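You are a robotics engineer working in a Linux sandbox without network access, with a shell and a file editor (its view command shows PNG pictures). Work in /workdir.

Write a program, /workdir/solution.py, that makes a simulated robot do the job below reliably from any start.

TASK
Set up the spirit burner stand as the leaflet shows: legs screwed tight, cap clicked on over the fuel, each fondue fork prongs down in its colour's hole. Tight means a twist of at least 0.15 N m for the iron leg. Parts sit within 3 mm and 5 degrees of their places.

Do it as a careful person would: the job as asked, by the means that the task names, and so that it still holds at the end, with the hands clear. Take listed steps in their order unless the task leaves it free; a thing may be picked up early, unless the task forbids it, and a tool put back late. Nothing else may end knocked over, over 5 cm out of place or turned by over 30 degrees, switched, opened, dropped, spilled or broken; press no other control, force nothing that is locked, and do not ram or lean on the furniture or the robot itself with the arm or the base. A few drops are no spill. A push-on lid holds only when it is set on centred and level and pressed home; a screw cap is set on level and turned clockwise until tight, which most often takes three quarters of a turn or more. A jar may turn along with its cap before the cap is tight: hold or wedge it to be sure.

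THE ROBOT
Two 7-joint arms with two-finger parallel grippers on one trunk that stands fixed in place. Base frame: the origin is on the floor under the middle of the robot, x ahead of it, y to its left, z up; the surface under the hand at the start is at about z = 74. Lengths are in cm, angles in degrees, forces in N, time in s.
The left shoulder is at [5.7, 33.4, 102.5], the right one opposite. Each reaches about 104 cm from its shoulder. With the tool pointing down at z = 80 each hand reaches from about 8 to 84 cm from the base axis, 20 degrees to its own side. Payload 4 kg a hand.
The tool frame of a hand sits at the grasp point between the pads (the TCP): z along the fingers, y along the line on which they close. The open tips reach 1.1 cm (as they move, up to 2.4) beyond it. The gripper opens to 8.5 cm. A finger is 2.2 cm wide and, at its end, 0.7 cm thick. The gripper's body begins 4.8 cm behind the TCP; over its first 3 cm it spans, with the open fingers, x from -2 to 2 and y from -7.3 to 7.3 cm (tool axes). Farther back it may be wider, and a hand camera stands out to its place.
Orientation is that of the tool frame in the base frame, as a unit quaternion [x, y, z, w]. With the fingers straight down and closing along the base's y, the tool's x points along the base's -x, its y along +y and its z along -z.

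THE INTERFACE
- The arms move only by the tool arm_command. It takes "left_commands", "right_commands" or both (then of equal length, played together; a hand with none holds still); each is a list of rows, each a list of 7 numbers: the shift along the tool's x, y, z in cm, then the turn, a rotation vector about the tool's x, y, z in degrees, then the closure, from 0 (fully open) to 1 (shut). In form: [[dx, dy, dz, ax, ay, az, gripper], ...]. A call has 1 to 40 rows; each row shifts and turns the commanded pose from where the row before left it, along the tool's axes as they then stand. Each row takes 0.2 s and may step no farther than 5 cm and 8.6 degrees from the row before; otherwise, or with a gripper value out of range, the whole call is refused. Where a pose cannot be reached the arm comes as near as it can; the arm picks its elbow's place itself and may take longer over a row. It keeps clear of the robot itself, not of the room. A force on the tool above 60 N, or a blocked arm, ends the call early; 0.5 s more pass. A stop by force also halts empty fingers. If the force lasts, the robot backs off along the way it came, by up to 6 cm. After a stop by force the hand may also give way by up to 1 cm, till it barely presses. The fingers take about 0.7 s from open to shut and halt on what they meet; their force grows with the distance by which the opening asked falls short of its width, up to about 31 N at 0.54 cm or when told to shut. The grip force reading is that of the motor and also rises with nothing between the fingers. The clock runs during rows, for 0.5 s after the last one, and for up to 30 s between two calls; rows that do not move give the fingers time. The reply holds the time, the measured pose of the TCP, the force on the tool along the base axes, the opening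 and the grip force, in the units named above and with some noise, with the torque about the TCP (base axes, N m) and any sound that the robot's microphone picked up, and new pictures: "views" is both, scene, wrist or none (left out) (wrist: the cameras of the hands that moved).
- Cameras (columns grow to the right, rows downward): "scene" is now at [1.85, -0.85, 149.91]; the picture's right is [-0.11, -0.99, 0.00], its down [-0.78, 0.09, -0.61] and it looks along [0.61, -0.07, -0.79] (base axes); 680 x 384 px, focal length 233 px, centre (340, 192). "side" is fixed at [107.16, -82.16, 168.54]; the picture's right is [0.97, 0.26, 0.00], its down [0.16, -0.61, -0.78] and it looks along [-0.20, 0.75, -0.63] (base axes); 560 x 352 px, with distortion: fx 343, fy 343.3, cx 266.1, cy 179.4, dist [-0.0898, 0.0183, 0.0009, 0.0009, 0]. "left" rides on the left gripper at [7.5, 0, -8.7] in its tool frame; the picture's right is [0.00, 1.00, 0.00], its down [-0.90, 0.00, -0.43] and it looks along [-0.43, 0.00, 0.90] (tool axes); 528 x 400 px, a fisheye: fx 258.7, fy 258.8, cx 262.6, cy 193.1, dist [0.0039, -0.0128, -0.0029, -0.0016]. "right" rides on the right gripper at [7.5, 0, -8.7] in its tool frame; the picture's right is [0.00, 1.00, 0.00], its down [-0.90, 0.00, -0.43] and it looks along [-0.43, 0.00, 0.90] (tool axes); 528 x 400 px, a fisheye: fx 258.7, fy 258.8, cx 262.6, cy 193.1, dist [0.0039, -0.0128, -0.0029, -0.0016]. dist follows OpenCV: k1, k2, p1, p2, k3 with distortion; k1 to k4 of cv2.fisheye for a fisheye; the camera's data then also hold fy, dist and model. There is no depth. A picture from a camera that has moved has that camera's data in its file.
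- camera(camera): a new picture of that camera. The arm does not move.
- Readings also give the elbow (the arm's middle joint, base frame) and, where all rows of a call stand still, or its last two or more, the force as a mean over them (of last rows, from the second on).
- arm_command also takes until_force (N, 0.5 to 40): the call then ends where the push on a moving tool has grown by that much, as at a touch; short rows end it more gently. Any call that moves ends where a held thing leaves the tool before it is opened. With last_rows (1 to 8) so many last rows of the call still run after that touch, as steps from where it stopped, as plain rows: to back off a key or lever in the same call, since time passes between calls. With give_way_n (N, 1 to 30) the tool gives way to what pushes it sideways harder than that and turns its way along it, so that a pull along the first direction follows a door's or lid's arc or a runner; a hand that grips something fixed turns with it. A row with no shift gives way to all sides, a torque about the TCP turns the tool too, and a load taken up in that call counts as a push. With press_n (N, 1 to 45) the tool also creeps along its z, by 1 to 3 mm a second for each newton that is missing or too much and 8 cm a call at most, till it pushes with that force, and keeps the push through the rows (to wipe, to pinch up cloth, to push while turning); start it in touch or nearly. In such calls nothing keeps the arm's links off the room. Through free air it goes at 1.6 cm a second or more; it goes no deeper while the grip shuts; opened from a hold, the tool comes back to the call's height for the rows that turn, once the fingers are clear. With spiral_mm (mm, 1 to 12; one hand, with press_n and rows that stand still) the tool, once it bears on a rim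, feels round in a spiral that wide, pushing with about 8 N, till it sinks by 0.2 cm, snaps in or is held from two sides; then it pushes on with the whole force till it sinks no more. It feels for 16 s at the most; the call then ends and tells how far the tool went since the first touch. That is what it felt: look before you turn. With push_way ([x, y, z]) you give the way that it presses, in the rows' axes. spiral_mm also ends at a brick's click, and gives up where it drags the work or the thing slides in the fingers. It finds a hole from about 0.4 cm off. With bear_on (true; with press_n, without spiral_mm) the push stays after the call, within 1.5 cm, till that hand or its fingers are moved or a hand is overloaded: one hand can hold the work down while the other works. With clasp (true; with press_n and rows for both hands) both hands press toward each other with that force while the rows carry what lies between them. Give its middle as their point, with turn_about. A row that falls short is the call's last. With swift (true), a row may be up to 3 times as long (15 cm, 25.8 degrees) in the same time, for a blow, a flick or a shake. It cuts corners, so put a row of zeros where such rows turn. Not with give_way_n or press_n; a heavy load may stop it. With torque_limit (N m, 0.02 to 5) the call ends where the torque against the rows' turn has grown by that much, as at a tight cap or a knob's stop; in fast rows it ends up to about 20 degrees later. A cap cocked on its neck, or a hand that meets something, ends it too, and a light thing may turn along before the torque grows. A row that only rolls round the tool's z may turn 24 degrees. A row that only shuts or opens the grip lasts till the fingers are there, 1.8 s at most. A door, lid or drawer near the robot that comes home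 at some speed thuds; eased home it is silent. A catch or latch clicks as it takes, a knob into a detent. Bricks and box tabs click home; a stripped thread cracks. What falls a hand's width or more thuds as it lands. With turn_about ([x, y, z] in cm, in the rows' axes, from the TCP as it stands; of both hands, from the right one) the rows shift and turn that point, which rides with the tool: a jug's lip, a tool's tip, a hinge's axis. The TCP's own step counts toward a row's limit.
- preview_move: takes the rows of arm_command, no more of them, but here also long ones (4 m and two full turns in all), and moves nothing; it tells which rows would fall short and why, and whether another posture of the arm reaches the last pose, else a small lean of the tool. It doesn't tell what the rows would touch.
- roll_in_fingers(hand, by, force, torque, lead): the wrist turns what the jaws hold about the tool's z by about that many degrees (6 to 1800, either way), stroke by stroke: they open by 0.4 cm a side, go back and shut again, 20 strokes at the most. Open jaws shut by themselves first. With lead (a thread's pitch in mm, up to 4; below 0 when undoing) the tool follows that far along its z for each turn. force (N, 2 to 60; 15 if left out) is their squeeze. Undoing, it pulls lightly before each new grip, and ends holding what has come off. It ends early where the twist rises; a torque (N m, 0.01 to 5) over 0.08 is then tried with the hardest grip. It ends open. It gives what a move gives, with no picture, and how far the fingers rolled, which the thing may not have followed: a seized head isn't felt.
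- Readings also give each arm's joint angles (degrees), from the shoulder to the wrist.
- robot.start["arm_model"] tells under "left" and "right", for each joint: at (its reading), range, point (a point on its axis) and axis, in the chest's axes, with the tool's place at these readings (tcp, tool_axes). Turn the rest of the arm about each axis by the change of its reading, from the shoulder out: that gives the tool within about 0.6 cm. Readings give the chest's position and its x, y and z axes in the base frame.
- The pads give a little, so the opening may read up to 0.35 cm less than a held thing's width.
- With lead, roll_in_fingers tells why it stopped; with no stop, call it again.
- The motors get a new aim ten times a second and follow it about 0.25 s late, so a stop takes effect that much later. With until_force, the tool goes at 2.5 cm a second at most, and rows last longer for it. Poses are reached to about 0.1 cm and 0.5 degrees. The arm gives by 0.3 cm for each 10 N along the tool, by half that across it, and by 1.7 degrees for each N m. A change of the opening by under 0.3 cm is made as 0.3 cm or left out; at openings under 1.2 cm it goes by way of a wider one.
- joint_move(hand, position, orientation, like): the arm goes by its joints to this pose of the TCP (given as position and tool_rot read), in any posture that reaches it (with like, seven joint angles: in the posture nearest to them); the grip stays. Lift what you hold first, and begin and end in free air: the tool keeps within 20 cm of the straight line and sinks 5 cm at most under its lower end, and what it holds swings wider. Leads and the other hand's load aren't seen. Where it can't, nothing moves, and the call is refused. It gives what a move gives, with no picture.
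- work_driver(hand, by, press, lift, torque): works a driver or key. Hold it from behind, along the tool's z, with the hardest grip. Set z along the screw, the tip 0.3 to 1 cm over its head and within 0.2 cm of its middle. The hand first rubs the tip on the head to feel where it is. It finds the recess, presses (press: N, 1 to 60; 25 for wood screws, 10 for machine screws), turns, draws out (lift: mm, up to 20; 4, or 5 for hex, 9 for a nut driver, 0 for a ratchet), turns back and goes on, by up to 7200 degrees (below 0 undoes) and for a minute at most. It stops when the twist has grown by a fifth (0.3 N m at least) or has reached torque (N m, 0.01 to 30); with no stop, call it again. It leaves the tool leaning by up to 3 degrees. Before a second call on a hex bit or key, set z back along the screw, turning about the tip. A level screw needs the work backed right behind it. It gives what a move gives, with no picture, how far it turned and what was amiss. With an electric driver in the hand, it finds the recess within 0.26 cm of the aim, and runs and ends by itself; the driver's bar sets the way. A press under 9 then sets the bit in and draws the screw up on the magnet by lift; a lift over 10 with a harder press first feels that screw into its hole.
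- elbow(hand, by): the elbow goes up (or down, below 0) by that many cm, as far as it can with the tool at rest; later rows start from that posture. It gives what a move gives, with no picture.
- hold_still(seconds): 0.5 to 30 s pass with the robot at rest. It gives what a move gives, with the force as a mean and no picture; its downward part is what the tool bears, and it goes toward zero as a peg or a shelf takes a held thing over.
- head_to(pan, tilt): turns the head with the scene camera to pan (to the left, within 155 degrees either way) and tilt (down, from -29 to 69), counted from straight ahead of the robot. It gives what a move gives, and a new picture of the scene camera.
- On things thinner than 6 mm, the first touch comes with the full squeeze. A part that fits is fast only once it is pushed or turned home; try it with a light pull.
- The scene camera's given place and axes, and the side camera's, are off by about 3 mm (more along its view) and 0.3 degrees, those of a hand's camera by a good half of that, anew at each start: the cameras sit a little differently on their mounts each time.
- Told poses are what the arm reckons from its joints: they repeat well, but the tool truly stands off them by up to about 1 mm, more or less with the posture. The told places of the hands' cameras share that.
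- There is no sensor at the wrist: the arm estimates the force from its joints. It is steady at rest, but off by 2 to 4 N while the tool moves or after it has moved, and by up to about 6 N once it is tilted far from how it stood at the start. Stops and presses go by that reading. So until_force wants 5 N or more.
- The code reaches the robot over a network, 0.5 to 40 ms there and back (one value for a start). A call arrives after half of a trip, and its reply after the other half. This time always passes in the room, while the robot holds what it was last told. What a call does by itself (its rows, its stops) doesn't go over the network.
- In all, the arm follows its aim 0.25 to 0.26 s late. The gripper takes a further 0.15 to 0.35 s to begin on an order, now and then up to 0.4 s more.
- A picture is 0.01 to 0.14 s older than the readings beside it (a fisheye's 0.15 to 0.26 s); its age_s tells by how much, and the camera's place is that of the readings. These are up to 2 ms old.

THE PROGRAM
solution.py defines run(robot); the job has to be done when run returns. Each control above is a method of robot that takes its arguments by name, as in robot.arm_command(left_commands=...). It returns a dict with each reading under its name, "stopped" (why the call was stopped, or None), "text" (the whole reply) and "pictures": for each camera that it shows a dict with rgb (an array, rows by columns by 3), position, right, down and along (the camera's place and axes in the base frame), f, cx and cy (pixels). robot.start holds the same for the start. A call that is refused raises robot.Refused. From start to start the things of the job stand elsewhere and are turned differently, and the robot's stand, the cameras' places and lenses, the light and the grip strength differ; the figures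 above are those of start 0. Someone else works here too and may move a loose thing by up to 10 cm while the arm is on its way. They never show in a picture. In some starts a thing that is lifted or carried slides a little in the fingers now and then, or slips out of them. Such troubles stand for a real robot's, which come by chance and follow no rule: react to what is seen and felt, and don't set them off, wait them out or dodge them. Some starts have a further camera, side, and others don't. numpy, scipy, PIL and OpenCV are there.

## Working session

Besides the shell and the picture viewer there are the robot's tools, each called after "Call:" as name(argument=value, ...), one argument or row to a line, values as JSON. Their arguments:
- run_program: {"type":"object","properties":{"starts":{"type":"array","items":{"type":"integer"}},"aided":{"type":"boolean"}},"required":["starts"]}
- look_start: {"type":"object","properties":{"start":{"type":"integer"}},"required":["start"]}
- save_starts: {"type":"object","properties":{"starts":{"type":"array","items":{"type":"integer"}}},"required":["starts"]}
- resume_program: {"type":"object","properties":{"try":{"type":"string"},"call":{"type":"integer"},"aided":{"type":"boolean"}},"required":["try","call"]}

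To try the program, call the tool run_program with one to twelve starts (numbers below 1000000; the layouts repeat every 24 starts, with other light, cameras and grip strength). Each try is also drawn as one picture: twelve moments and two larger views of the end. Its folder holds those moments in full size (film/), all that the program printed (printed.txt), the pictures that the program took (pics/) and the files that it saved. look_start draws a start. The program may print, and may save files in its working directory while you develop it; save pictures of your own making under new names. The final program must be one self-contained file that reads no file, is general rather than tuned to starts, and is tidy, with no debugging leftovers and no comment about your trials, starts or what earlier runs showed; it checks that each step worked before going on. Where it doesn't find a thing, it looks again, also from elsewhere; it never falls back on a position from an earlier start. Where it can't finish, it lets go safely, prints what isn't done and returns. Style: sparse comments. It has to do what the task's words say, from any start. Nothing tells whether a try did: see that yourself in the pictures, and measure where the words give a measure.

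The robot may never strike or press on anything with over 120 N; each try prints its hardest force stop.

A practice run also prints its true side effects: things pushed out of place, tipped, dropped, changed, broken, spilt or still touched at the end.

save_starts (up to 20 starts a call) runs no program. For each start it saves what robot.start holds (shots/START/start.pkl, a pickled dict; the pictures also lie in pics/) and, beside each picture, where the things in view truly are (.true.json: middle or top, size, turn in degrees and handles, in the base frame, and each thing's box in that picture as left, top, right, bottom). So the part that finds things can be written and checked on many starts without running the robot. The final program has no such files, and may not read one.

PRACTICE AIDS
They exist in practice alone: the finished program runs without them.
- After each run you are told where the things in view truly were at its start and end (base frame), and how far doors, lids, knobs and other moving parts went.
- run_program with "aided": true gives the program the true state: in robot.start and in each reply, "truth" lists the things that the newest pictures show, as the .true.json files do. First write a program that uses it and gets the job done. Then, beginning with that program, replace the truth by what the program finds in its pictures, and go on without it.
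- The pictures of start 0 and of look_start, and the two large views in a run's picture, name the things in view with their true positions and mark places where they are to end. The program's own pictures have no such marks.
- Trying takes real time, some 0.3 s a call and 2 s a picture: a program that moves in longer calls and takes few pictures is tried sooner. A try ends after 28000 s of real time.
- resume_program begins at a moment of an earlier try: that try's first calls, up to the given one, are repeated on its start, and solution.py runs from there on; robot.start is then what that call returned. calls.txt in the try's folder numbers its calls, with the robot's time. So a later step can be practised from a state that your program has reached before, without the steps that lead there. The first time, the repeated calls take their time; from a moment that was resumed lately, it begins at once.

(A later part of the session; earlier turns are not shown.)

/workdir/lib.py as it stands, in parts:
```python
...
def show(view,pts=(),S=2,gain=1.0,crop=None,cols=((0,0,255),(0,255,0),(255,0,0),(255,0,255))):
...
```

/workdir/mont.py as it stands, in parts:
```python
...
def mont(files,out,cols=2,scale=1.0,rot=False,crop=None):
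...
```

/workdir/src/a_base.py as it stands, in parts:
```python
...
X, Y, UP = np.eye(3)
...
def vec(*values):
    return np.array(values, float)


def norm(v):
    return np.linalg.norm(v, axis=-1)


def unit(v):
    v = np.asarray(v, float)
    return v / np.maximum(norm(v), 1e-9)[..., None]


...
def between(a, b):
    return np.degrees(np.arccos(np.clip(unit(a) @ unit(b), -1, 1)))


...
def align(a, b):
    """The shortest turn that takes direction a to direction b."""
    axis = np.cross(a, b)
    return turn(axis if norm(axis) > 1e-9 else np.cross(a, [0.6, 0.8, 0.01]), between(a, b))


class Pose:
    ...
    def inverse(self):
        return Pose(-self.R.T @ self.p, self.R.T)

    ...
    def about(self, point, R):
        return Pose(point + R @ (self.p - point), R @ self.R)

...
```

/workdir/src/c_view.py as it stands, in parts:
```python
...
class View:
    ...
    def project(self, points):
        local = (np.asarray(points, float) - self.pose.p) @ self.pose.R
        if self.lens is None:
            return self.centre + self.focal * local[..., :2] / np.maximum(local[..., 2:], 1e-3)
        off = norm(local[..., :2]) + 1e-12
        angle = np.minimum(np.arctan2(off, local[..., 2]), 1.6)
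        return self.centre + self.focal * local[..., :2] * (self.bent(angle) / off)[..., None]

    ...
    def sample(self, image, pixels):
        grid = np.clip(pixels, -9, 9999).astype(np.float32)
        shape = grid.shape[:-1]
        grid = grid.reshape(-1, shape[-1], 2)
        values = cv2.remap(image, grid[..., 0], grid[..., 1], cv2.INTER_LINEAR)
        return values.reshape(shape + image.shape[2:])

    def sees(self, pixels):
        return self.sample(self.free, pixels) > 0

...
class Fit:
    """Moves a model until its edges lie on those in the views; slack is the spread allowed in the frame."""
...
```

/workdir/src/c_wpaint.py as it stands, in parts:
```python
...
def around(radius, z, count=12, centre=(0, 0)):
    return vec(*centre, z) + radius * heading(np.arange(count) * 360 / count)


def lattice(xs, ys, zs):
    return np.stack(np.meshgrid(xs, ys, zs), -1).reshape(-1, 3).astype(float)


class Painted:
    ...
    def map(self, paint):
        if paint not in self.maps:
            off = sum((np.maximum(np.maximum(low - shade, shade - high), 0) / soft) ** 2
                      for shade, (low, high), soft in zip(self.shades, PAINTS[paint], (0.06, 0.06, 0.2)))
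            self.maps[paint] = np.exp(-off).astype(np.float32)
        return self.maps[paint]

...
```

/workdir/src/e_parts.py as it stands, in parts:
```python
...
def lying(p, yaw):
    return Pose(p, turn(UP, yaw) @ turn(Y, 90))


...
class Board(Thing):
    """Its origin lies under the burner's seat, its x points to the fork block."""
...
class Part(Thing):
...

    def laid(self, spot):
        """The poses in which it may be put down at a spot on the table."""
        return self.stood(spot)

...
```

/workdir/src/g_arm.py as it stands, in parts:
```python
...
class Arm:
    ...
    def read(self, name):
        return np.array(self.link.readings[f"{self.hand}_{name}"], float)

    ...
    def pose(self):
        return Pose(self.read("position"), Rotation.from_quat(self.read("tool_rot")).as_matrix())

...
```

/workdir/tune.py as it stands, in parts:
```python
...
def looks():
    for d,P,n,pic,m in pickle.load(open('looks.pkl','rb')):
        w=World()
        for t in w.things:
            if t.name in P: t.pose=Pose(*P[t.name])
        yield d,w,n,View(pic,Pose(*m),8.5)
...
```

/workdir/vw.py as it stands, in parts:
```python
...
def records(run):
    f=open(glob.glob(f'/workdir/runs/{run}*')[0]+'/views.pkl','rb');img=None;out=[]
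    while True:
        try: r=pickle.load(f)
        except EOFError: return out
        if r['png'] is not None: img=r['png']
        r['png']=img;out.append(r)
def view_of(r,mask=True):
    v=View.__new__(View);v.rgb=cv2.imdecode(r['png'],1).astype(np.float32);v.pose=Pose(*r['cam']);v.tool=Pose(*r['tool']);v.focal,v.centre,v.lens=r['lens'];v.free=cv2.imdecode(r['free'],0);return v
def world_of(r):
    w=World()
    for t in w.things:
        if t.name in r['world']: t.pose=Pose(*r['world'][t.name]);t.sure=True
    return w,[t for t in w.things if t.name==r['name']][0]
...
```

```bash
cd /workdir; grep -v -E "^\S+ \S+\s+(locate|fit)" runs/018_start15/log.txt | cut -c1-220; sed -n '/grasp pot ring/,$p' runs/018_start15/log.txt | grep -E "fit|locate" | cut -c1-170 | head -70
```

```text
[14s c16] survey unsure: [('board', [47.0, 1.0]), ('burner cup', [66.0, -12.0]), ('fuel tin', [76.0, -33.0]), ('burner cap', [54.0, -41.0]), ('leg 1', [39.0, 26.0]), ('leg 2', [80.0, 22.0]), ('leg 3', [50.0, 26.0]), ('po
[78s c58] grasp burner cup right cost 3.9 tilt 0 to [44.14  5.89 76.  ]
[101s c75]   grasped 4.88
[119s c91]   LOWERED burner cup 0.09 off [-0.03  0.01] F [ 1.6 -0.2  0.8]
[122s c95] DONE burner cup [ 0.01 -0.05  2.  ] 90.0 lean 0.0
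[129s c99] survey unsure: [] missing: []
[129s c99] grasp fuel tin right cost 4.0 tilt 0 to [44.05  5.81 76.4 ]
[146s c115]   grasped 4.05
[165s c131]   LOWERED fuel tin 0.56 off [ 0.03 -0.08] F [ 0.  -1.   1.4]
[168s c135] DONE fuel tin [-0.   -0.08  2.4 ] 90.0 lean 0.0
[175s c139] survey unsure: [] missing: []
[175s c139] grasp burner cap right cost 3.1 tilt 0 to [44.01  5.81 77.4 ]
[190s c152]   grasped 5.68
[208s c168]   LOWERED burner cap 0.97 off [0.06 0.1 ] F [-0.6 -1.5  1.2]
[212s c169]   stopped arm_command stopped in row 8 (right hand): it sank and bears again, or is held from two sides; the commanded pose is now the measured one
[212s c169]   spiral ['the right tool went since the first touch: [0.02, -0.05, -0.78]', 'stopped in row 8 (right hand): it sank and bears again, or is held from two sides; the commanded pose is now the measured one']
[214s c170]   heard snap arm_command
[219s c175] DONE burner cap [ 0.03 -0.02  3.4 ] 105.0 lean 0.0
[226s c179] survey unsure: [] missing: []
[226s c179] grasp leg 1 left cost 6.4 tilt 35 to [61. 15. 74.]
[246s c195]   grasped 2.6
[267s c208]   LOWERED leg 1 0.07 off [-0.02 -0.01] F [0.9 0.  3.2]
[271s c212] grasp leg 1 left cost 2.4 tilt 0 to [49.63  9.08 76.  ]
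[289s c228]   grasped 2.6
[303s c243]   LOWERED leg 1 0.39 off [-0.06 -0.02] F [-0.1 -0.3  1.8]
[369s c244]   roll [49.56, 9.02, 83.55] ['fingers rolled: 1020.0', 'strokes: 6']
[421s c245]   stopped roll_in_fingers the twist at the wrist rose to the torque asked for
[421s c245]   roll [49.53, 9.09, 83.49] ['fingers rolled: 389.0', 'strokes: 5', 'stopped: the twist at the wrist rose to the torque asked for']
[425s c249] DONE leg 1 [0.  6.4 2. ] 75.0 lean 0.0
[432s c253] survey unsure: [] missing: []
[432s c253] grasp leg 2 left cost 6.9 tilt 25 to [58. 15. 74.]
[451s c269]   grasped 2.6
[470s c282]   LOWERED leg 2 -0.03 off [-0.02  0.06] F [-2.1 -1.8  2.6]
[474s c286] grasp leg 2 left cost 2.7 tilt 0 to [38.54  9.06 76.  ]
[492s c302]   grasped 2.55
[507s c318]   LOWERED leg 2 0.43 off [-0.04 -0.02] F [0.8 0.1 2. ]
[573s c319]   roll [38.48, 9.09, 83.6] ['fingers rolled: 980.0', 'strokes: 6']
[626s c320]   stopped roll_in_fingers the twist at the wrist rose to the torque asked for
[626s c320]   roll [38.51, 9.1, 83.53] ['fingers rolled: 440.0', 'strokes: 5', 'stopped: the twist at the wrist rose to the torque asked for']
[630s c324] DONE leg 2 [-5.54 -3.2   2.  ] -45.0 lean 0.0
[636s c328] survey unsure: [] missing: []
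[636s c328] grasp leg 3 right cost 6.2 tilt 35 to [52. 21. 74.]
[666s c347]   grasped 2.6
[668s c350] !! 668 s: joint_move was refused: it found no way there; nothing moved
[685s c361]   LOWERED leg 3 0.07 off [0.06 0.02] F [ 0.4  0.6 -2.3]
[700s c369] survey unsure: [] missing: []
[700s c369] grasp leg 3 left cost 2.5 tilt 0 to [43.95 -0.54 76.  ]
[718s c385]   grasped 2.6
[732s c400]   LOWERED leg 3 0.51 off [-0.01 -0.05] F [ 0.1 -0.1  1.7]
[794s c401]   roll [44.06, -0.52, 83.47] ['fingers rolled: 800.0', 'strokes: 5']
[860s c402]   stopped roll_in_fingers the twist at the wrist rose to the torque asked for
[860s c402]   roll [44.08, -0.56, 83.36] ['fingers rolled: 630.0', 'strokes: 6', 'stopped: the twist at the wrist rose to the torque asked for']
[864s c406] DONE leg 3 [ 5.54 -3.2   2.  ] 165.0 lean 0.0
[871s c410] survey unsure: [] missing: []
[871s c410] grasp pot ring left cost 2.7 tilt 0 to [44.02  5.86 84.5 ]
[887s c425]   grasped 4.29
[904s c441]   LOWERED pot ring 0.07 off [-0.01 -0.  ] F [ 0.   0.5 -0.9]
[908s c445] DONE pot ring [ 0.02  0.01 10.5 ] 3.1 lean 0.0
[914s c449] survey unsure: [] missing: []
[914s c449] grasp caquelon left cost 3.1 tilt 0 to [44.02  5.87 85.32]
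[932s c465]   grasped 0.48
[950s c480]   LOWERED caquelon 0.10 off [0.   0.07] F [ 0.2 -0.2 -2.4]
[954s c484] DONE caquelon [ 0.23  0.07 11.32] -130.7 lean 0.0
[959s c488] survey unsure: [] missing: []
[959s c488] grasp red fork left cost 4.5 tilt 40 to [46.05 -9.61 76.55]
[988s c507]   grasped 1.12
[1008s c523]   LOWERED red fork 4.37 off [-0.    0.02] F [-1.2 -1.1  1.5]
[1025s c524]   spiral ['the left tool went since the first touch: [-0.01, 0.24, -0.08]']
[1035s c536]   LOWERED red fork 4.37 off [-0.03  0.01] F [-1.8 -0.3  3. ]
[1052s c537]   spiral ['the left tool went since the first touch: [-0.22, -0.04, -0.07]']
[1062s c549]   LOWERED red fork 4.36 off [-0.05 -0.09] F [-1.8 -1.9  2.1]
[1079s c550]   spiral ['the left tool went since the first touch: [-0.23, -0.07, -0.08]']
[1080s c551] !! 1080 s: the red fork does not go into its place
[1102s c559] survey unsure: [('red fork', [36.0, -21.0])] missing: []
[1108s c563] !! 1108 s: no way is found to bring the red fork to its place
[1116s c568] survey unsure: [] missing: []
[1116s c568] !! 1116 s: no way is found to bring the red fork to its place
[1117s c570] survey unsure: [] missing: []
[1117s c570] !! 1117 s: no way is found to bring the red fork to its place
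[1119s c572] survey unsure: [] missing: []
[1119s c572] !! 1119 s: no way is found to bring the red fork to its place
[1120s c574] survey unsure: [] missing: []
[1120s c574] !! 1120 s: no way is found to bring the red fork to its place
[1122s c576] survey unsure: [] missing: []
[1122s c576] !! 1122 s: no way is found to bring the red fork to its place
[1122s c576] !! Not done: fit the red fork; fit the yellow fork; fit the green fork; fit the blue fork
[876s c414]   locate pot ring True 0.93/178 at [48.38 41.8  74.  ] by [-0.01  0.07 -0.  ] 0.1deg
[879s c417]   locate pot ring True 0.97/152 at [48.39 41.81 74.  ] by [ 0.01  0.01 -0.  ] 0.2deg
[882s c420]   locate pot ring True 0.90/136 at [48.36 41.84 74.  ] by [-0.03  0.02  0.  ] 0.0deg
[890s c428]     fit pot ring hand 0.91/119 [ 0.   -0.08 -0.   -0.11 -0.28  0.09] sd [0.02 0.02 0.03 0.19 0.25 0.23]
[894s c432]     fit pot ring hand 0.76/119 [-0.   -0.01 -0.   -0.06 -0.06 -0.09] sd [0.03 0.02 0.03 0.19 0.26 0.25]
[894s c432]     fit pot ring hand 0.76/119 [-0.   -0.01 -0.   -0.06 -0.1  -0.14] sd [0.03 0.02 0.04 0.21 0.31 0.32]
[894s c432]     fit board aim 0.97/160 [-0.    0.05 -0.    0.    0.    0.  ] sd [0.02 0.02 0.   0.   0.   0.13]
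[897s c435]     fit pot ring hand 0.77/118 [ 0.01  0.01 -0.    0.03 -0.05  0.12] sd [0.02 0.02 0.03 0.19 0.26 0.24]
[897s c435]     fit pot ring hand 0.77/118 [ 0.04  0.    0.    0.01 -0.09  0.32] sd [0.03 0.02 0.03 0.2  0.31 0.29]
[897s c435]     fit board aim 0.98/310 [ 0.01 -0.01 -0.    0.    0.   -0.05] sd [0.02 0.01 0.   0.   0.   0.09]
[908s c445]   locate pot ring True 0.77/163 at [44.02  5.87 84.5 ] by [ 0.02 -0.01 -0.  ] 3.1deg
[921s c454]   locate caquelon True 0.85/158 at [75.88 46.43 80.  ] by [-0.02  0.01 -0.  ] 0.1deg
[924s c457]   locate caquelon True 0.80/141 at [75.89 46.44 80.  ] by [ 0.01  0.01 -0.  ] 0.1deg
[928s c460]   locate caquelon True 0.75/130 at [75.89 46.47 80.  ] by [ 0.01  0.03 -0.  ] 0.1deg
[934s c468]     fit caquelon hand 0.70/105 [-0.    0.09  0.05 -0.33 -0.22  0.23] sd [0.03 0.05 0.08 0.37 0.35 0.18]
[934s c468]     fit caquelon hand 0.74/107 [ 0.03  0.14  0.05 -0.14 -0.08  0.07] sd [0.03 0.06 0.13 0.5  0.46 0.19]
[940s c471]     fit caquelon hand 0.81/106 [ 0.03  0.02  0.04  0.27 -0.07 -0.1 ] sd [0.02 0.04 0.08 0.33 0.31 0.15]
[940s c471]     fit caquelon hand 0.82/105 [ 0.03 -0.01  0.1   0.52  0.   -0.12] sd [0.03 0.07 0.15 0.58 0.4  0.19]
[940s c471]     fit board aim 1.00/28 [-0.08  0.04 -0.   -0.   -0.    0.13] sd [0.09 0.06 0.   0.   0.   0.31]
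[940s c471]     fit pot ring aim 0.72/47 [ 0.19 -0.12 -0.   -0.    0.    0.02] sd [0.04 0.03 0.   0.   0.   0.76]
[943s c474]     fit caquelon hand 0.85/106 [ 0.    0.    0.    0.03  0.01 -0.02] sd [0.02 0.04 0.08 0.33 0.3  0.15]
[943s c474]     fit caquelon hand 0.84/106 [ 0.01  0.    0.01  0.06  0.03 -0.02] sd [0.03 0.07 0.15 0.57 0.39 0.19]
[943s c474]     fit board aim 0.96/56 [-0.02 -0.02 -0.   -0.   -0.    0.03] sd [0.06 0.05 0.   0.   0.   0.22]
[943s c474]     fit pot ring aim 0.79/84 [ 0.04  0.03 -0.   -0.    0.   -0.66] sd [0.03 0.02 0.   0.   0.   0.5 ]
[954s c484]   locate caquelon True 0.83/144 at [44.09  5.76 91.32] by [-0.07 -0.07  0.  ] 0.0deg
[978s c496]   locate red fork True 0.94/113 at [ 54.17 -18.54  76.13] by [-0.05 -0.09  0.14] 0.0deg
[981s c499]   locate red fork True 0.86/113 at [ 54.14 -18.52  76.08] by [-0.02  0.02 -0.06] 0.2deg
[984s c502]   locate red fork True 0.90/93 at [ 54.21 -18.52  75.89] by [ 0.07 -0.   -0.19] 0.3deg
[991s c510]     fit red fork hand 0.75/53 [ 0.   -0.01 -0.02 -0.    0.   -0.02] sd [0.01 0.01 0.08 0.2  0.15 0.13]
[991s c510]     fit red fork hand 0.77/53 [ 0.02 -0.01  0.02 -0.01  1.4  -0.03] sd [0.09 0.01 0.29 0.5  4.63 0.17]
[999s c514]     fit red fork hand 0.68/53 [-0.   -0.01  0.01  0.15  0.    0.01] sd [0.01 0.02 0.03 0.14 0.15 0.2 ]
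[999s c514]     fit red fork hand 0.66/53 [-0.    0.02 -0.    0.38  1.75  0.01] sd [0.14 0.02 0.06 0.15 6.01 0.5 ]
[999s c514]     fit board aim 0.88/17 [ 0.12  0.02 -0.    0.    0.    0.25] sd [0.17 0.05 0.   0.   0.   0.84]
[1002s c517]     fit red fork hand 0.64/53 [-0.    0.01  0.    0.07  0.    0.  ] sd [0.01 0.02 0.03 0.13 0.15 0.2 ]
[1002s c517]     fit red fork hand 0.66/53 [-0.01  0.02 -0.01  0.18  1.57  0.  ] sd [0.14 0.02 0.06 0.16 6.05 0.5 ]
[1002s c517]     fit board aim 0.92/51 [ 0.12  0.01 -0.    0.   -0.   -0.48] sd [0.1  0.02 0.   0.   0.   0.52]
[1027s c527]     fit red fork hand 0.70/53 [-0.    0.   -0.06 -0.02 -0.   -0.  ] sd [0.01 0.01 0.03 0.12 0.15 0.2 ]
[1027s c527]     fit red fork hand 0.74/53 [-0.02  0.   -0.07 -0.05  0.05  0.  ] sd [0.14 0.02 0.06 0.17 6.05 0.5 ]
[1027s c527]     fit board aim 0.93/27 [-0.   -0.04  0.    0.   -0.   -0.08] sd [0.16 0.03 0.   0.   0.   0.82]
[1029s c530]     fit red fork hand 0.65/51 [-0.    0.01 -0.01  0.02  0.    0.  ] sd [0.01 0.02 0.03 0.12 0.15 0.2 ]
[1029s c530]     fit red fork hand 0.68/53 [ 0.    0.01 -0.03 -0.05  1.64  0.  ] sd [0.14 0.02 0.06 0.16 6.01 0.5 ]
[1029s c530]     fit board aim 0.93/60 [-0.   -0.   -0.    0.   -0.   -0.04] sd [0.09 0.02 0.   0.   0.   0.48]
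[1054s c540]     fit red fork hand 0.63/52 [-0.   -0.   -0.05  0.1  -0.    0.  ] sd [0.01 0.02 0.03 0.12 0.15 0.2 ]
[1054s c540]     fit red fork hand 0.62/52 [-0.01  0.   -0.07  0.13  0.96 -0.  ] sd [0.14 0.02 0.06 0.16 6.23 0.5 ]
[1054s c540]     fit board aim 0.90/21 [ 0.03  0.04 -0.    0.    0.    0.06] sd [0.17 0.04 0.   0.   0.   0.84]
[1056s c543]     fit red fork hand 0.62/52 [-0.    0.   -0.01  0.03  0.    0.  ] sd [0.01 0.02 0.03 0.12 0.15 0.2 ]
[1056s c543]     fit red fork hand 0.59/51 [-0.    0.01 -0.02  0.02  1.58 -0.  ] sd [0.14 0.02 0.06 0.16 6.26 0.5 ]
[1056s c543]     fit board aim 0.89/54 [-0.03 -0.02 -0.    0.   -0.    0.01] sd [0.09 0.02 0.   0.   0.   0.47]
[1108s c563]   locate red fork True 0.93/112 at [ 35.1  -20.15  74.29] by [-1.37  1.31 -0.26] 13.7deg
[1122s c576] !! Not done: fit the red fork; fit the yellow fork; fit the green fork; fit the blue fork
```

View /workdir/runs/018_start15/film.png

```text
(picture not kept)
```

```bash
cd /workdir && cat > t3.py <<'EOF'
from vw import *
R=records(sys.argv[1]);ims=[]
for n in map(int,sys.argv[2:]):
    rs=[r for r in R if r['n']==n];v=view_of(rs[0]);w,t=world_of(rs[-1])
    f=[r for r in rs if 'fork' in r['name']][0];fp=Pose(*f['pose']);col=f['name'].split()[0]
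    hole=w.board.pose@Board.holes[col]
    c=v.project(fp.p[None])[0]
    a=show(v,[fp@f['edges'][:,:3],w.board.pose@around(.47,7.05,16,Board.holes[col][:2]),fp@lattice([0],[-.3,0,.3],[0])],1,1.2)
    b=show(v,[fp@f['edges'][:,:3],w.board.pose@around(.47,7.05,16,Board.holes[col][:2]),fp@lattice([0],[-.3,0,.3],[0])],8,1.2,(c,32))
    print(n,c,v.tool.p,v.tool.z)
    ims+=[cv2.resize(a,(660,500)),cv2.resize(b,(660,500))]
mont(ims,'v/a.png',2)
EOF
python t3.py 018 502 514 517
```

```text
502 [261.956  25.641] [ 54.896 -18.63   77.51 ] [ 0.64  -0.094 -0.763]
514 [259.927  23.081] [ 46.989  -8.599 100.801] [-0.542 -0.544 -0.64 ]
517 [259.81   23.067] [47.269 -8.539 98.846] [-0.532 -0.548 -0.645]
```

View /workdir/v/a.png

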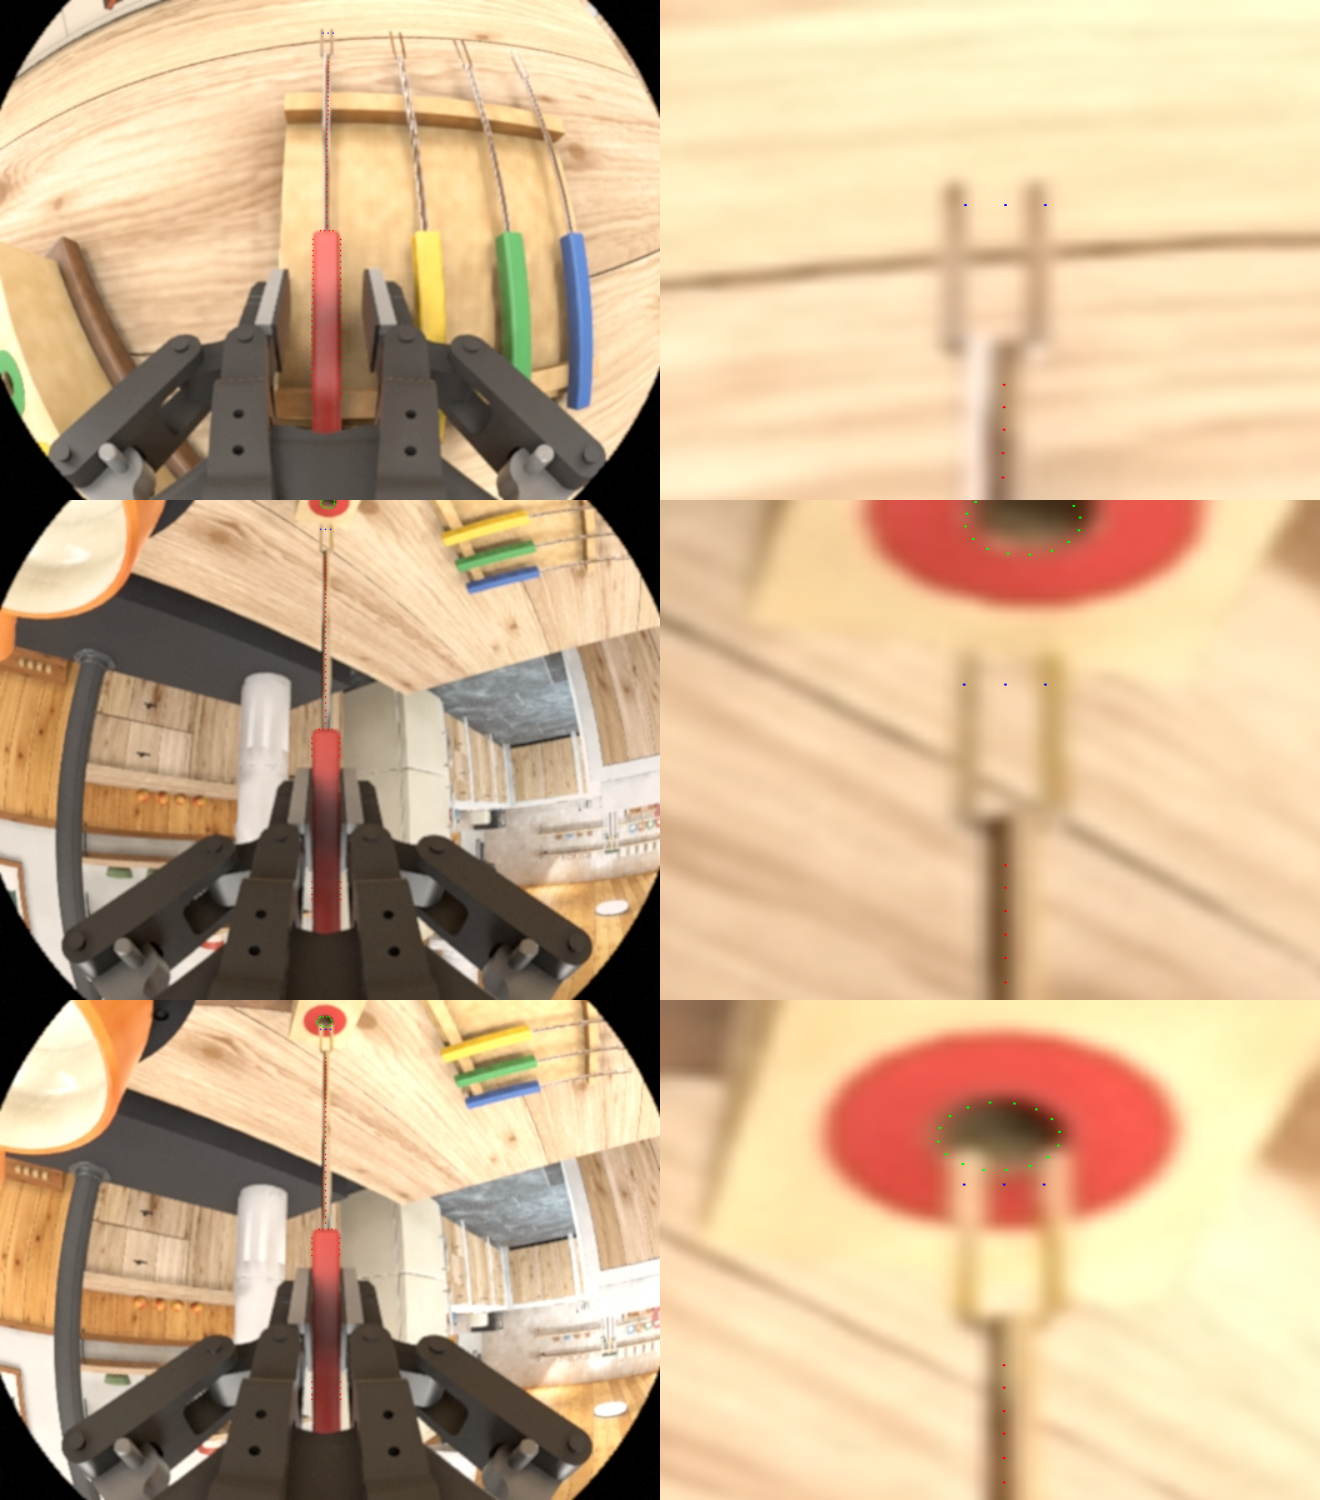

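```bash
cd /workdir && cat > t4.py <<'EOF'
from tune import *
ims=[];acc=[]
for d,w,n,v in looks():
    for t in w.forks:
        if t.pose is None: continue
        tip=t.pose@(2*UP)
        if norm(tip-v.pose.p)<30 and between(tip-v.pose.p,v.pose.z)<42 and v.sees(v.project(t.pose@lattice([0],[0],[-1,6,13,18,22.5]))).all():
            p=t.pose+(76.1-t.pose.p[2])*UP
            f=Fit([v],t.outline,p,[.5,.5,0,0,0,3],(10,6,3,2),Pose(p@t.pivot))
            if f.score<.7: continue
            g=lattice([0],np.arange(-1.2,1.21,.02),np.arange(-1.5,5,.02)).reshape(121,-1,3)
            s=v.sample(v.rgb,v.project(f.pose@g));ims.append(s.transpose(1,0,2)[...,::-1].astype(np.uint8));acc.append(np.abs(s-cv2.blur(s,(1,41))).mean(2).T)
print(len(ims))
m=np.median(acc,0);m=np.dstack([m/m.max()*255]*3).astype(np.uint8)
for z in range(0,5): m[int((z+1.5)/.02),:6]=(0,0,255)
mont([m]+ims[::max(1,len(ims)//29)][:29],'v/a.png',15)
M=np.median(acc,0);print(M[100:150].mean(0)[::3].round(1));print(M[:,[43,44,45,75,76,77]].mean(1)[::5].round(1));print(M[:,58:63].mean(1)[::5].round(1))
EOF
python t4.py
```

```text
68
[ 1.8  1.4  1.1  1.   1.   1.2  1.7  3.4  7.3 11.6 15.4 15.   8.9 13.6 25.8 34.6 24.9 13.9 17.7 24.8 28.1 25.9 15.2 15.2 24.4 29.7 21.5 12.4 10.8 12.4 13.4 11.2  6.7
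  3.4  2.1  1.7  1.3  1.1  1.4  2.1  2.9]
[ 1.   1.1  1.   1.   1.1  1.   1.1  1.1  0.9  1.   1.   1.1  1.3  3.1 13.3 25.3 29.8 30.5 31.5 32.2 33.1 34.7 33.  31.  29.2 30.7 30.6 29.3 28.2 27.5 27.4 28.8 28.4
 28.9 28.7 28.9 29.  28.4 27.  21.1 12.8  7.3  8.3  9.   8.8  8.8  8.   8.2  7.6  8.4  8.8  8.6  9.2  8.8  7.9  8.3  9.3  9.3  9.   9.3  9.2  9.5  9.6  9.6  9. ]
[ 1.1  1.   1.   0.9  1.   1.   0.9  0.8  0.8  0.9  0.9  1.1  1.5  2.8 11.4 23.4 27.1 28.7 29.  28.8 29.7 31.4 30.5 28.9 26.8 27.1 27.2 25.4 25.1 23.9 23.9 24.5 26.6
 26.1 26.2 26.6 26.1 25.1 25.  18.7 13.1 20.  31.1 30.6 29.5 28.7 28.6 29.3 26.1 26.2 25.7 27.8 30.1 28.5 27.4 26.  26.1 25.9 24.3 23.7 24.6 24.9 23.9 24.5 24.4]
```

View /workdir/v/a.png

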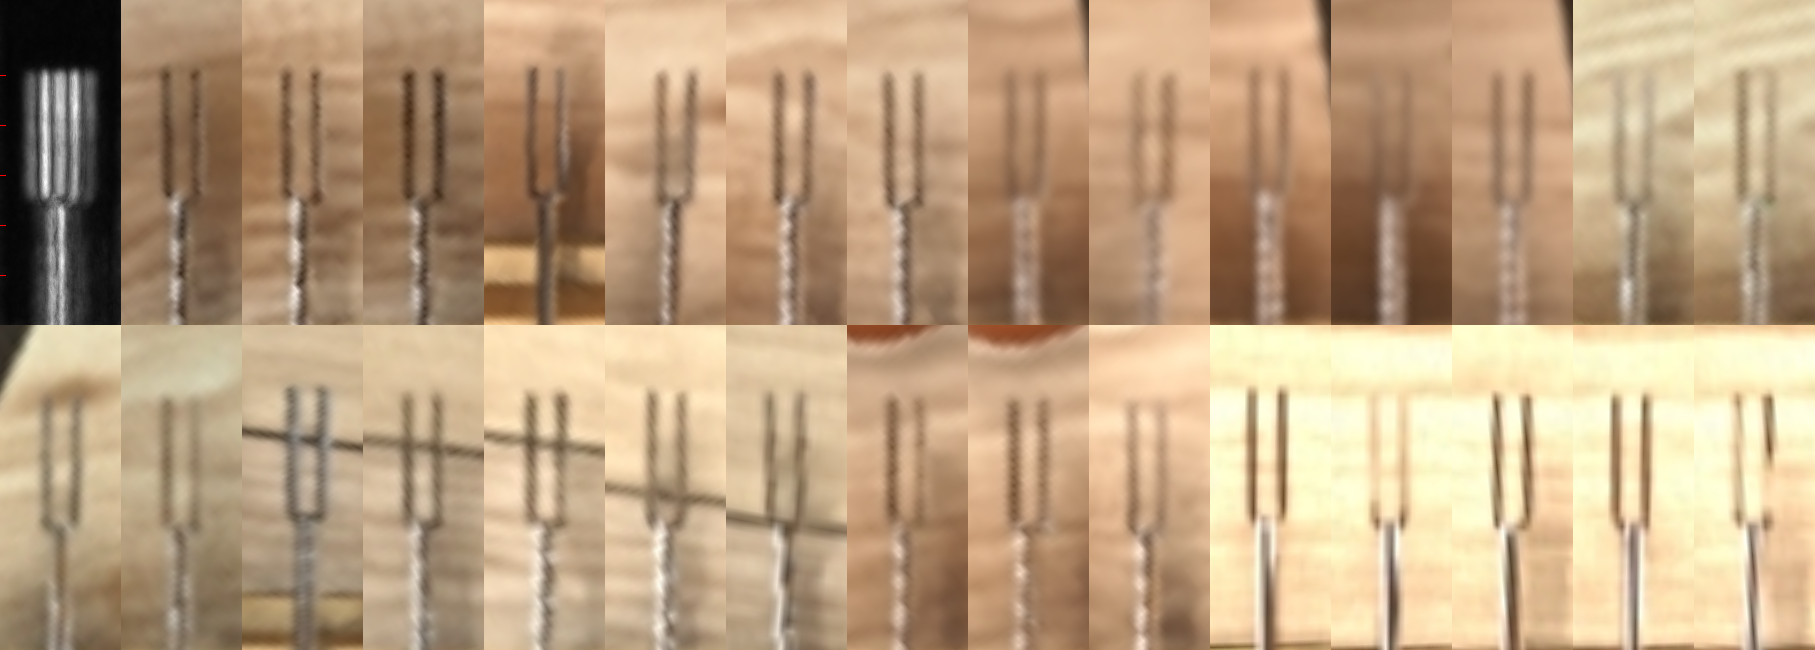

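```bash
cd /workdir && python - <<'EOF'
def sub(f,a,b,n=1):
    s=open(f).read(); assert s.count(a)>=1,(f,a); open(f,'w').write(s.replace(a,b,n))
P='src/e_parts.py'
sub(P,'''    def laid(self, spot):
        return [lying(spot + 0.55''','''    def prongs(self, pose, view):
        """The point, in the fork's frame, where the middle of the prongs shows, and how plainly they show."""
        ys, zs = np.arange(-40, 41) * 0.03, np.arange(-80, 150) * 0.05
        pixels = view.project(pose @ lattice([0], ys, zs)).reshape(len(ys), len(zs), 2)
        strip = ndimage.gaussian_filter(view.sample(view.rgb, pixels), (1, 1.5, 0))
        far_left, left, middle, right, far_right = (strip[k:k + 41] for k in range(0, 41, 10))
        odd = sum(np.minimum(norm(prong - middle), norm(prong - far)) - 0.7 * norm(middle - far)
                  for prong, far in ((left, far_left), (right, far_right)))
        odd = np.tanh(8 * odd / (middle.mean(2) + 25)) * view.sees(pixels)[20:61]
        score = ndimage.uniform_filter1d(np.maximum(odd, -0.3), 51, axis=1, mode="constant")
        near = np.exp(25 * (score - score.max()) / max(score.max(), 0.05))
        i, j = ndimage.center_of_mass(near * (near > 0.05))
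        return vec(0, ys[20] + 0.03 * i, zs[0] + 0.05 * j), score.max()

    def trued(self, pose, view):
        """The pose swung about the handle's front end so that the prongs lie where they show."""
        seen, plain = self.prongs(pose, view)
        if plain < 0.12:
            return pose
        front, eye = pose @ (13 * UP), view.pose.p
        ray = unit(pose @ seen - eye)
        reach = ray @ (front - eye)
        point = eye + ray * (reach + np.sqrt(max(11.8 ** 2 - norm(eye + reach * ray - front) ** 2, 0)))
        return pose.about(front, align(-pose.z, point - front))

    def laid(self, spot):
        return [lying(spot + 0.55''')
EOF
cat > t4.py <<'EOF'
from tune import *
out=[]
for d,w,n,v in looks():
    for t in w.forks:
        if t.pose is None: continue
        tip=t.pose@(2*UP)
        if norm(tip-v.pose.p)<30 and between(tip-v.pose.p,v.pose.z)<42 and v.sees(v.project(t.pose@lattice([0],[0],[-1,6,13,18,22.5]))).all():
            p=t.pose+(76.1-t.pose.p[2])*UP
            f=Fit([v],t.outline,p,[.5,.5,0,0,0,3],(10,6,3,2),Pose(p@t.pivot))
            if f.score<.7: continue
            s,pl=t.prongs(f.pose,v);out.append([*s[1:],pl,t.prongs(f.pose+2*f.pose.R[:,1],v)[1]])
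out=np.array(out);print(np.percentile(out,[0,5,25,50,75,95,100],axis=0))
for r in vw.records('018'):
    if 'fork' in r['name'] and r['n']>490:
        w,t=vw.world_of(r);v=vw.view_of(r);p=Pose(*r['pose']);s,pl=t.prongs(p,v);q=t.trued(p,v)
        print(r['n'],s,round(pl,2),v.project((p@s)[None])[0],(p.inverse()@q).p)
EOF
python t4.py
```

```text
[[-0.277  0.926  0.501 -0.069]
 [-0.175  1.056  0.843 -0.025]
 [-0.107  1.13   0.977  0.007]
 [-0.042  1.188  0.997  0.033]
 [ 0.05   1.854  1.     0.076]
 [ 0.212  4.324  1.     0.145]
 [ 0.374  6.408  1.     0.52 ]]
496 [ 0.    -0.065  1.1  ] 1.0 [262.272  43.569] [-0.102 -0.072  0.001]
499 [ 0.    -0.027  2.07 ] 0.95 [259.228  46.033] [ 0.867 -0.034  0.029]
502 [0.    0.039 3.588] 0.96 [262.302  56.174] [2.395 0.029 0.223]
510 [ 0.    -0.049  0.778] 1.0 [259.894  29.094] [-0.383 -0.05   0.006]
510 [ 0.    -0.064  1.186] 1.0 [259.623  29.136] [-0.013 -0.071  0.   ]
514 [ 0.    -0.039  4.693] 1.0 [259.307  65.033] [ 3.597 -0.079  0.508]
514 [ 0.    -0.017  4.949] 1.0 [259.334  64.654] [ 3.996 -0.043  0.629]
517 [ 0.    -0.024  4.445] 1.0 [259.489  62.39 ] [ 3.317 -0.052  0.43 ]
517 [ 0.    -0.015  4.653] 1.0 [259.403  61.772] [ 3.643 -0.041  0.521]
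527 [ 0.    -0.07   4.244] 1.0 [258.881  60.892] [ 3.104 -0.112  0.376]
527 [ 0.    -0.082  4.237] 1.0 [258.782  60.974] [ 3.104 -0.129  0.377]
530 [ 0.    -0.011  4.252] 1.0 [259.817  61.091] [ 3.116 -0.031  0.379]
530 [ 0.    -0.036  4.511] 1.0 [259.629  60.732] [ 3.495 -0.069  0.479]
540 [ 0.    -0.034  3.908] 1.0 [259.128  58.12 ] [ 2.745 -0.06   0.293]
540 [ 0.    -0.034  4.167] 1.0 [259.087  59.081] [ 3.082 -0.061  0.371]
543 [ 0.    -0.005  3.895] 1.0 [259.538  58.06 ] [ 2.733 -0.021  0.291]
543 [ 0.    -0.008  4.187] 1.0 [259.503  58.07 ] [ 3.134 -0.027  0.383]
563 [0.    0.138 6.749] 0.67 [364.813 171.776] [ 8.081 -1.106  2.877]
```

```bash
cd /workdir && python - <<'EOF'
def sub(f,a,b,n=1):
    s=open(f).read(); assert s.count(a)>=1,(f,a); open(f,'w').write(s.replace(a,b,n))
P='src/e_parts.py'
sub(P,'''        odd = sum(np.minimum(norm(prong - middle), norm(prong - far)) - 0.7 * norm(middle - far)
                  for prong, far in ((left, far_left), (right, far_right)))
        odd = np.tanh(8 * odd / (middle.mean(2) + 25)) * view.sees(pixels)[20:61]
''','''        odd = np.minimum(*(np.minimum(norm(prong - middle), norm(prong - far)) - 0.7 * norm(middle - far)
                           for prong, far in ((left, far_left), (right, far_right))))
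        odd = np.tanh(10 * odd / (middle.mean(2) + 25)) * view.sees(pixels)[20:61]
''')
EOF
python t4.py
```

```text
[[-0.176  0.036  0.057 -0.105]
 [-0.069  0.562  0.219 -0.087]
 [-0.039  1.064  0.692 -0.051]
 [-0.004  1.119  0.889 -0.016]
 [ 0.049  1.173  0.992  0.   ]
 [ 0.23   1.975  1.     0.018]
 [ 0.36   7.429  1.     0.05 ]]
496 [ 0.    -0.073  1.112] 0.93 [262.198  43.646] [-0.089 -0.08   0.001]
499 [0.    0.036 1.034] 0.84 [259.911  38.416] [-0.161  0.04   0.001]
502 [ 0.    -0.075  0.837] 0.74 [260.91   32.034] [-0.333 -0.078  0.004]
510 [ 0.    -0.002  0.753] 1.0 [260.524  28.894] [-0.405  0.     0.006]
510 [ 0.    -0.006  1.163] 0.99 [260.424  28.944] [-0.034 -0.007  0.   ]
514 [0.    0.035 0.583] 0.75 [260.391  27.499] [-0.555  0.041  0.012]
514 [0.    0.077 1.137] 0.67 [260.504  27.635] [-0.059  0.085  0.   ]
517 [0.    0.058 0.804] 0.66 [260.594  29.207] [-0.359  0.065  0.005]
517 [0.    0.071 1.258] 0.6 [260.52   29.146] [0.055 0.079 0.   ]
527 [0.    0.094 0.68 ] 0.72 [261.169  28.679] [-0.472  0.103  0.009]
527 [0.    0.086 0.669] 0.72 [261.165  28.686] [-0.483  0.095  0.009]
530 [0.    0.084 0.586] 0.64 [261.049  28.03 ] [-0.556  0.091  0.012]
530 [0.    0.059 1.08 ] 0.57 [260.985  27.95 ] [-0.114  0.065  0.001]
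540 [0.    0.058 0.189] 0.91 [260.313  25.396] [-0.905  0.064  0.032]
540 [0.    0.063 0.499] 0.89 [260.337  25.511] [-0.645  0.07   0.016]
543 [0.    0.108 0.448] 0.54 [260.958  27.43 ] [-0.68   0.117  0.018]
543 [0.    0.097 0.878] 0.52 [260.846  26.993] [-0.304  0.106  0.004]
563 [0.    0.39  7.262] 0.02 [360.161 173.117] [0. 0. 0.]
```

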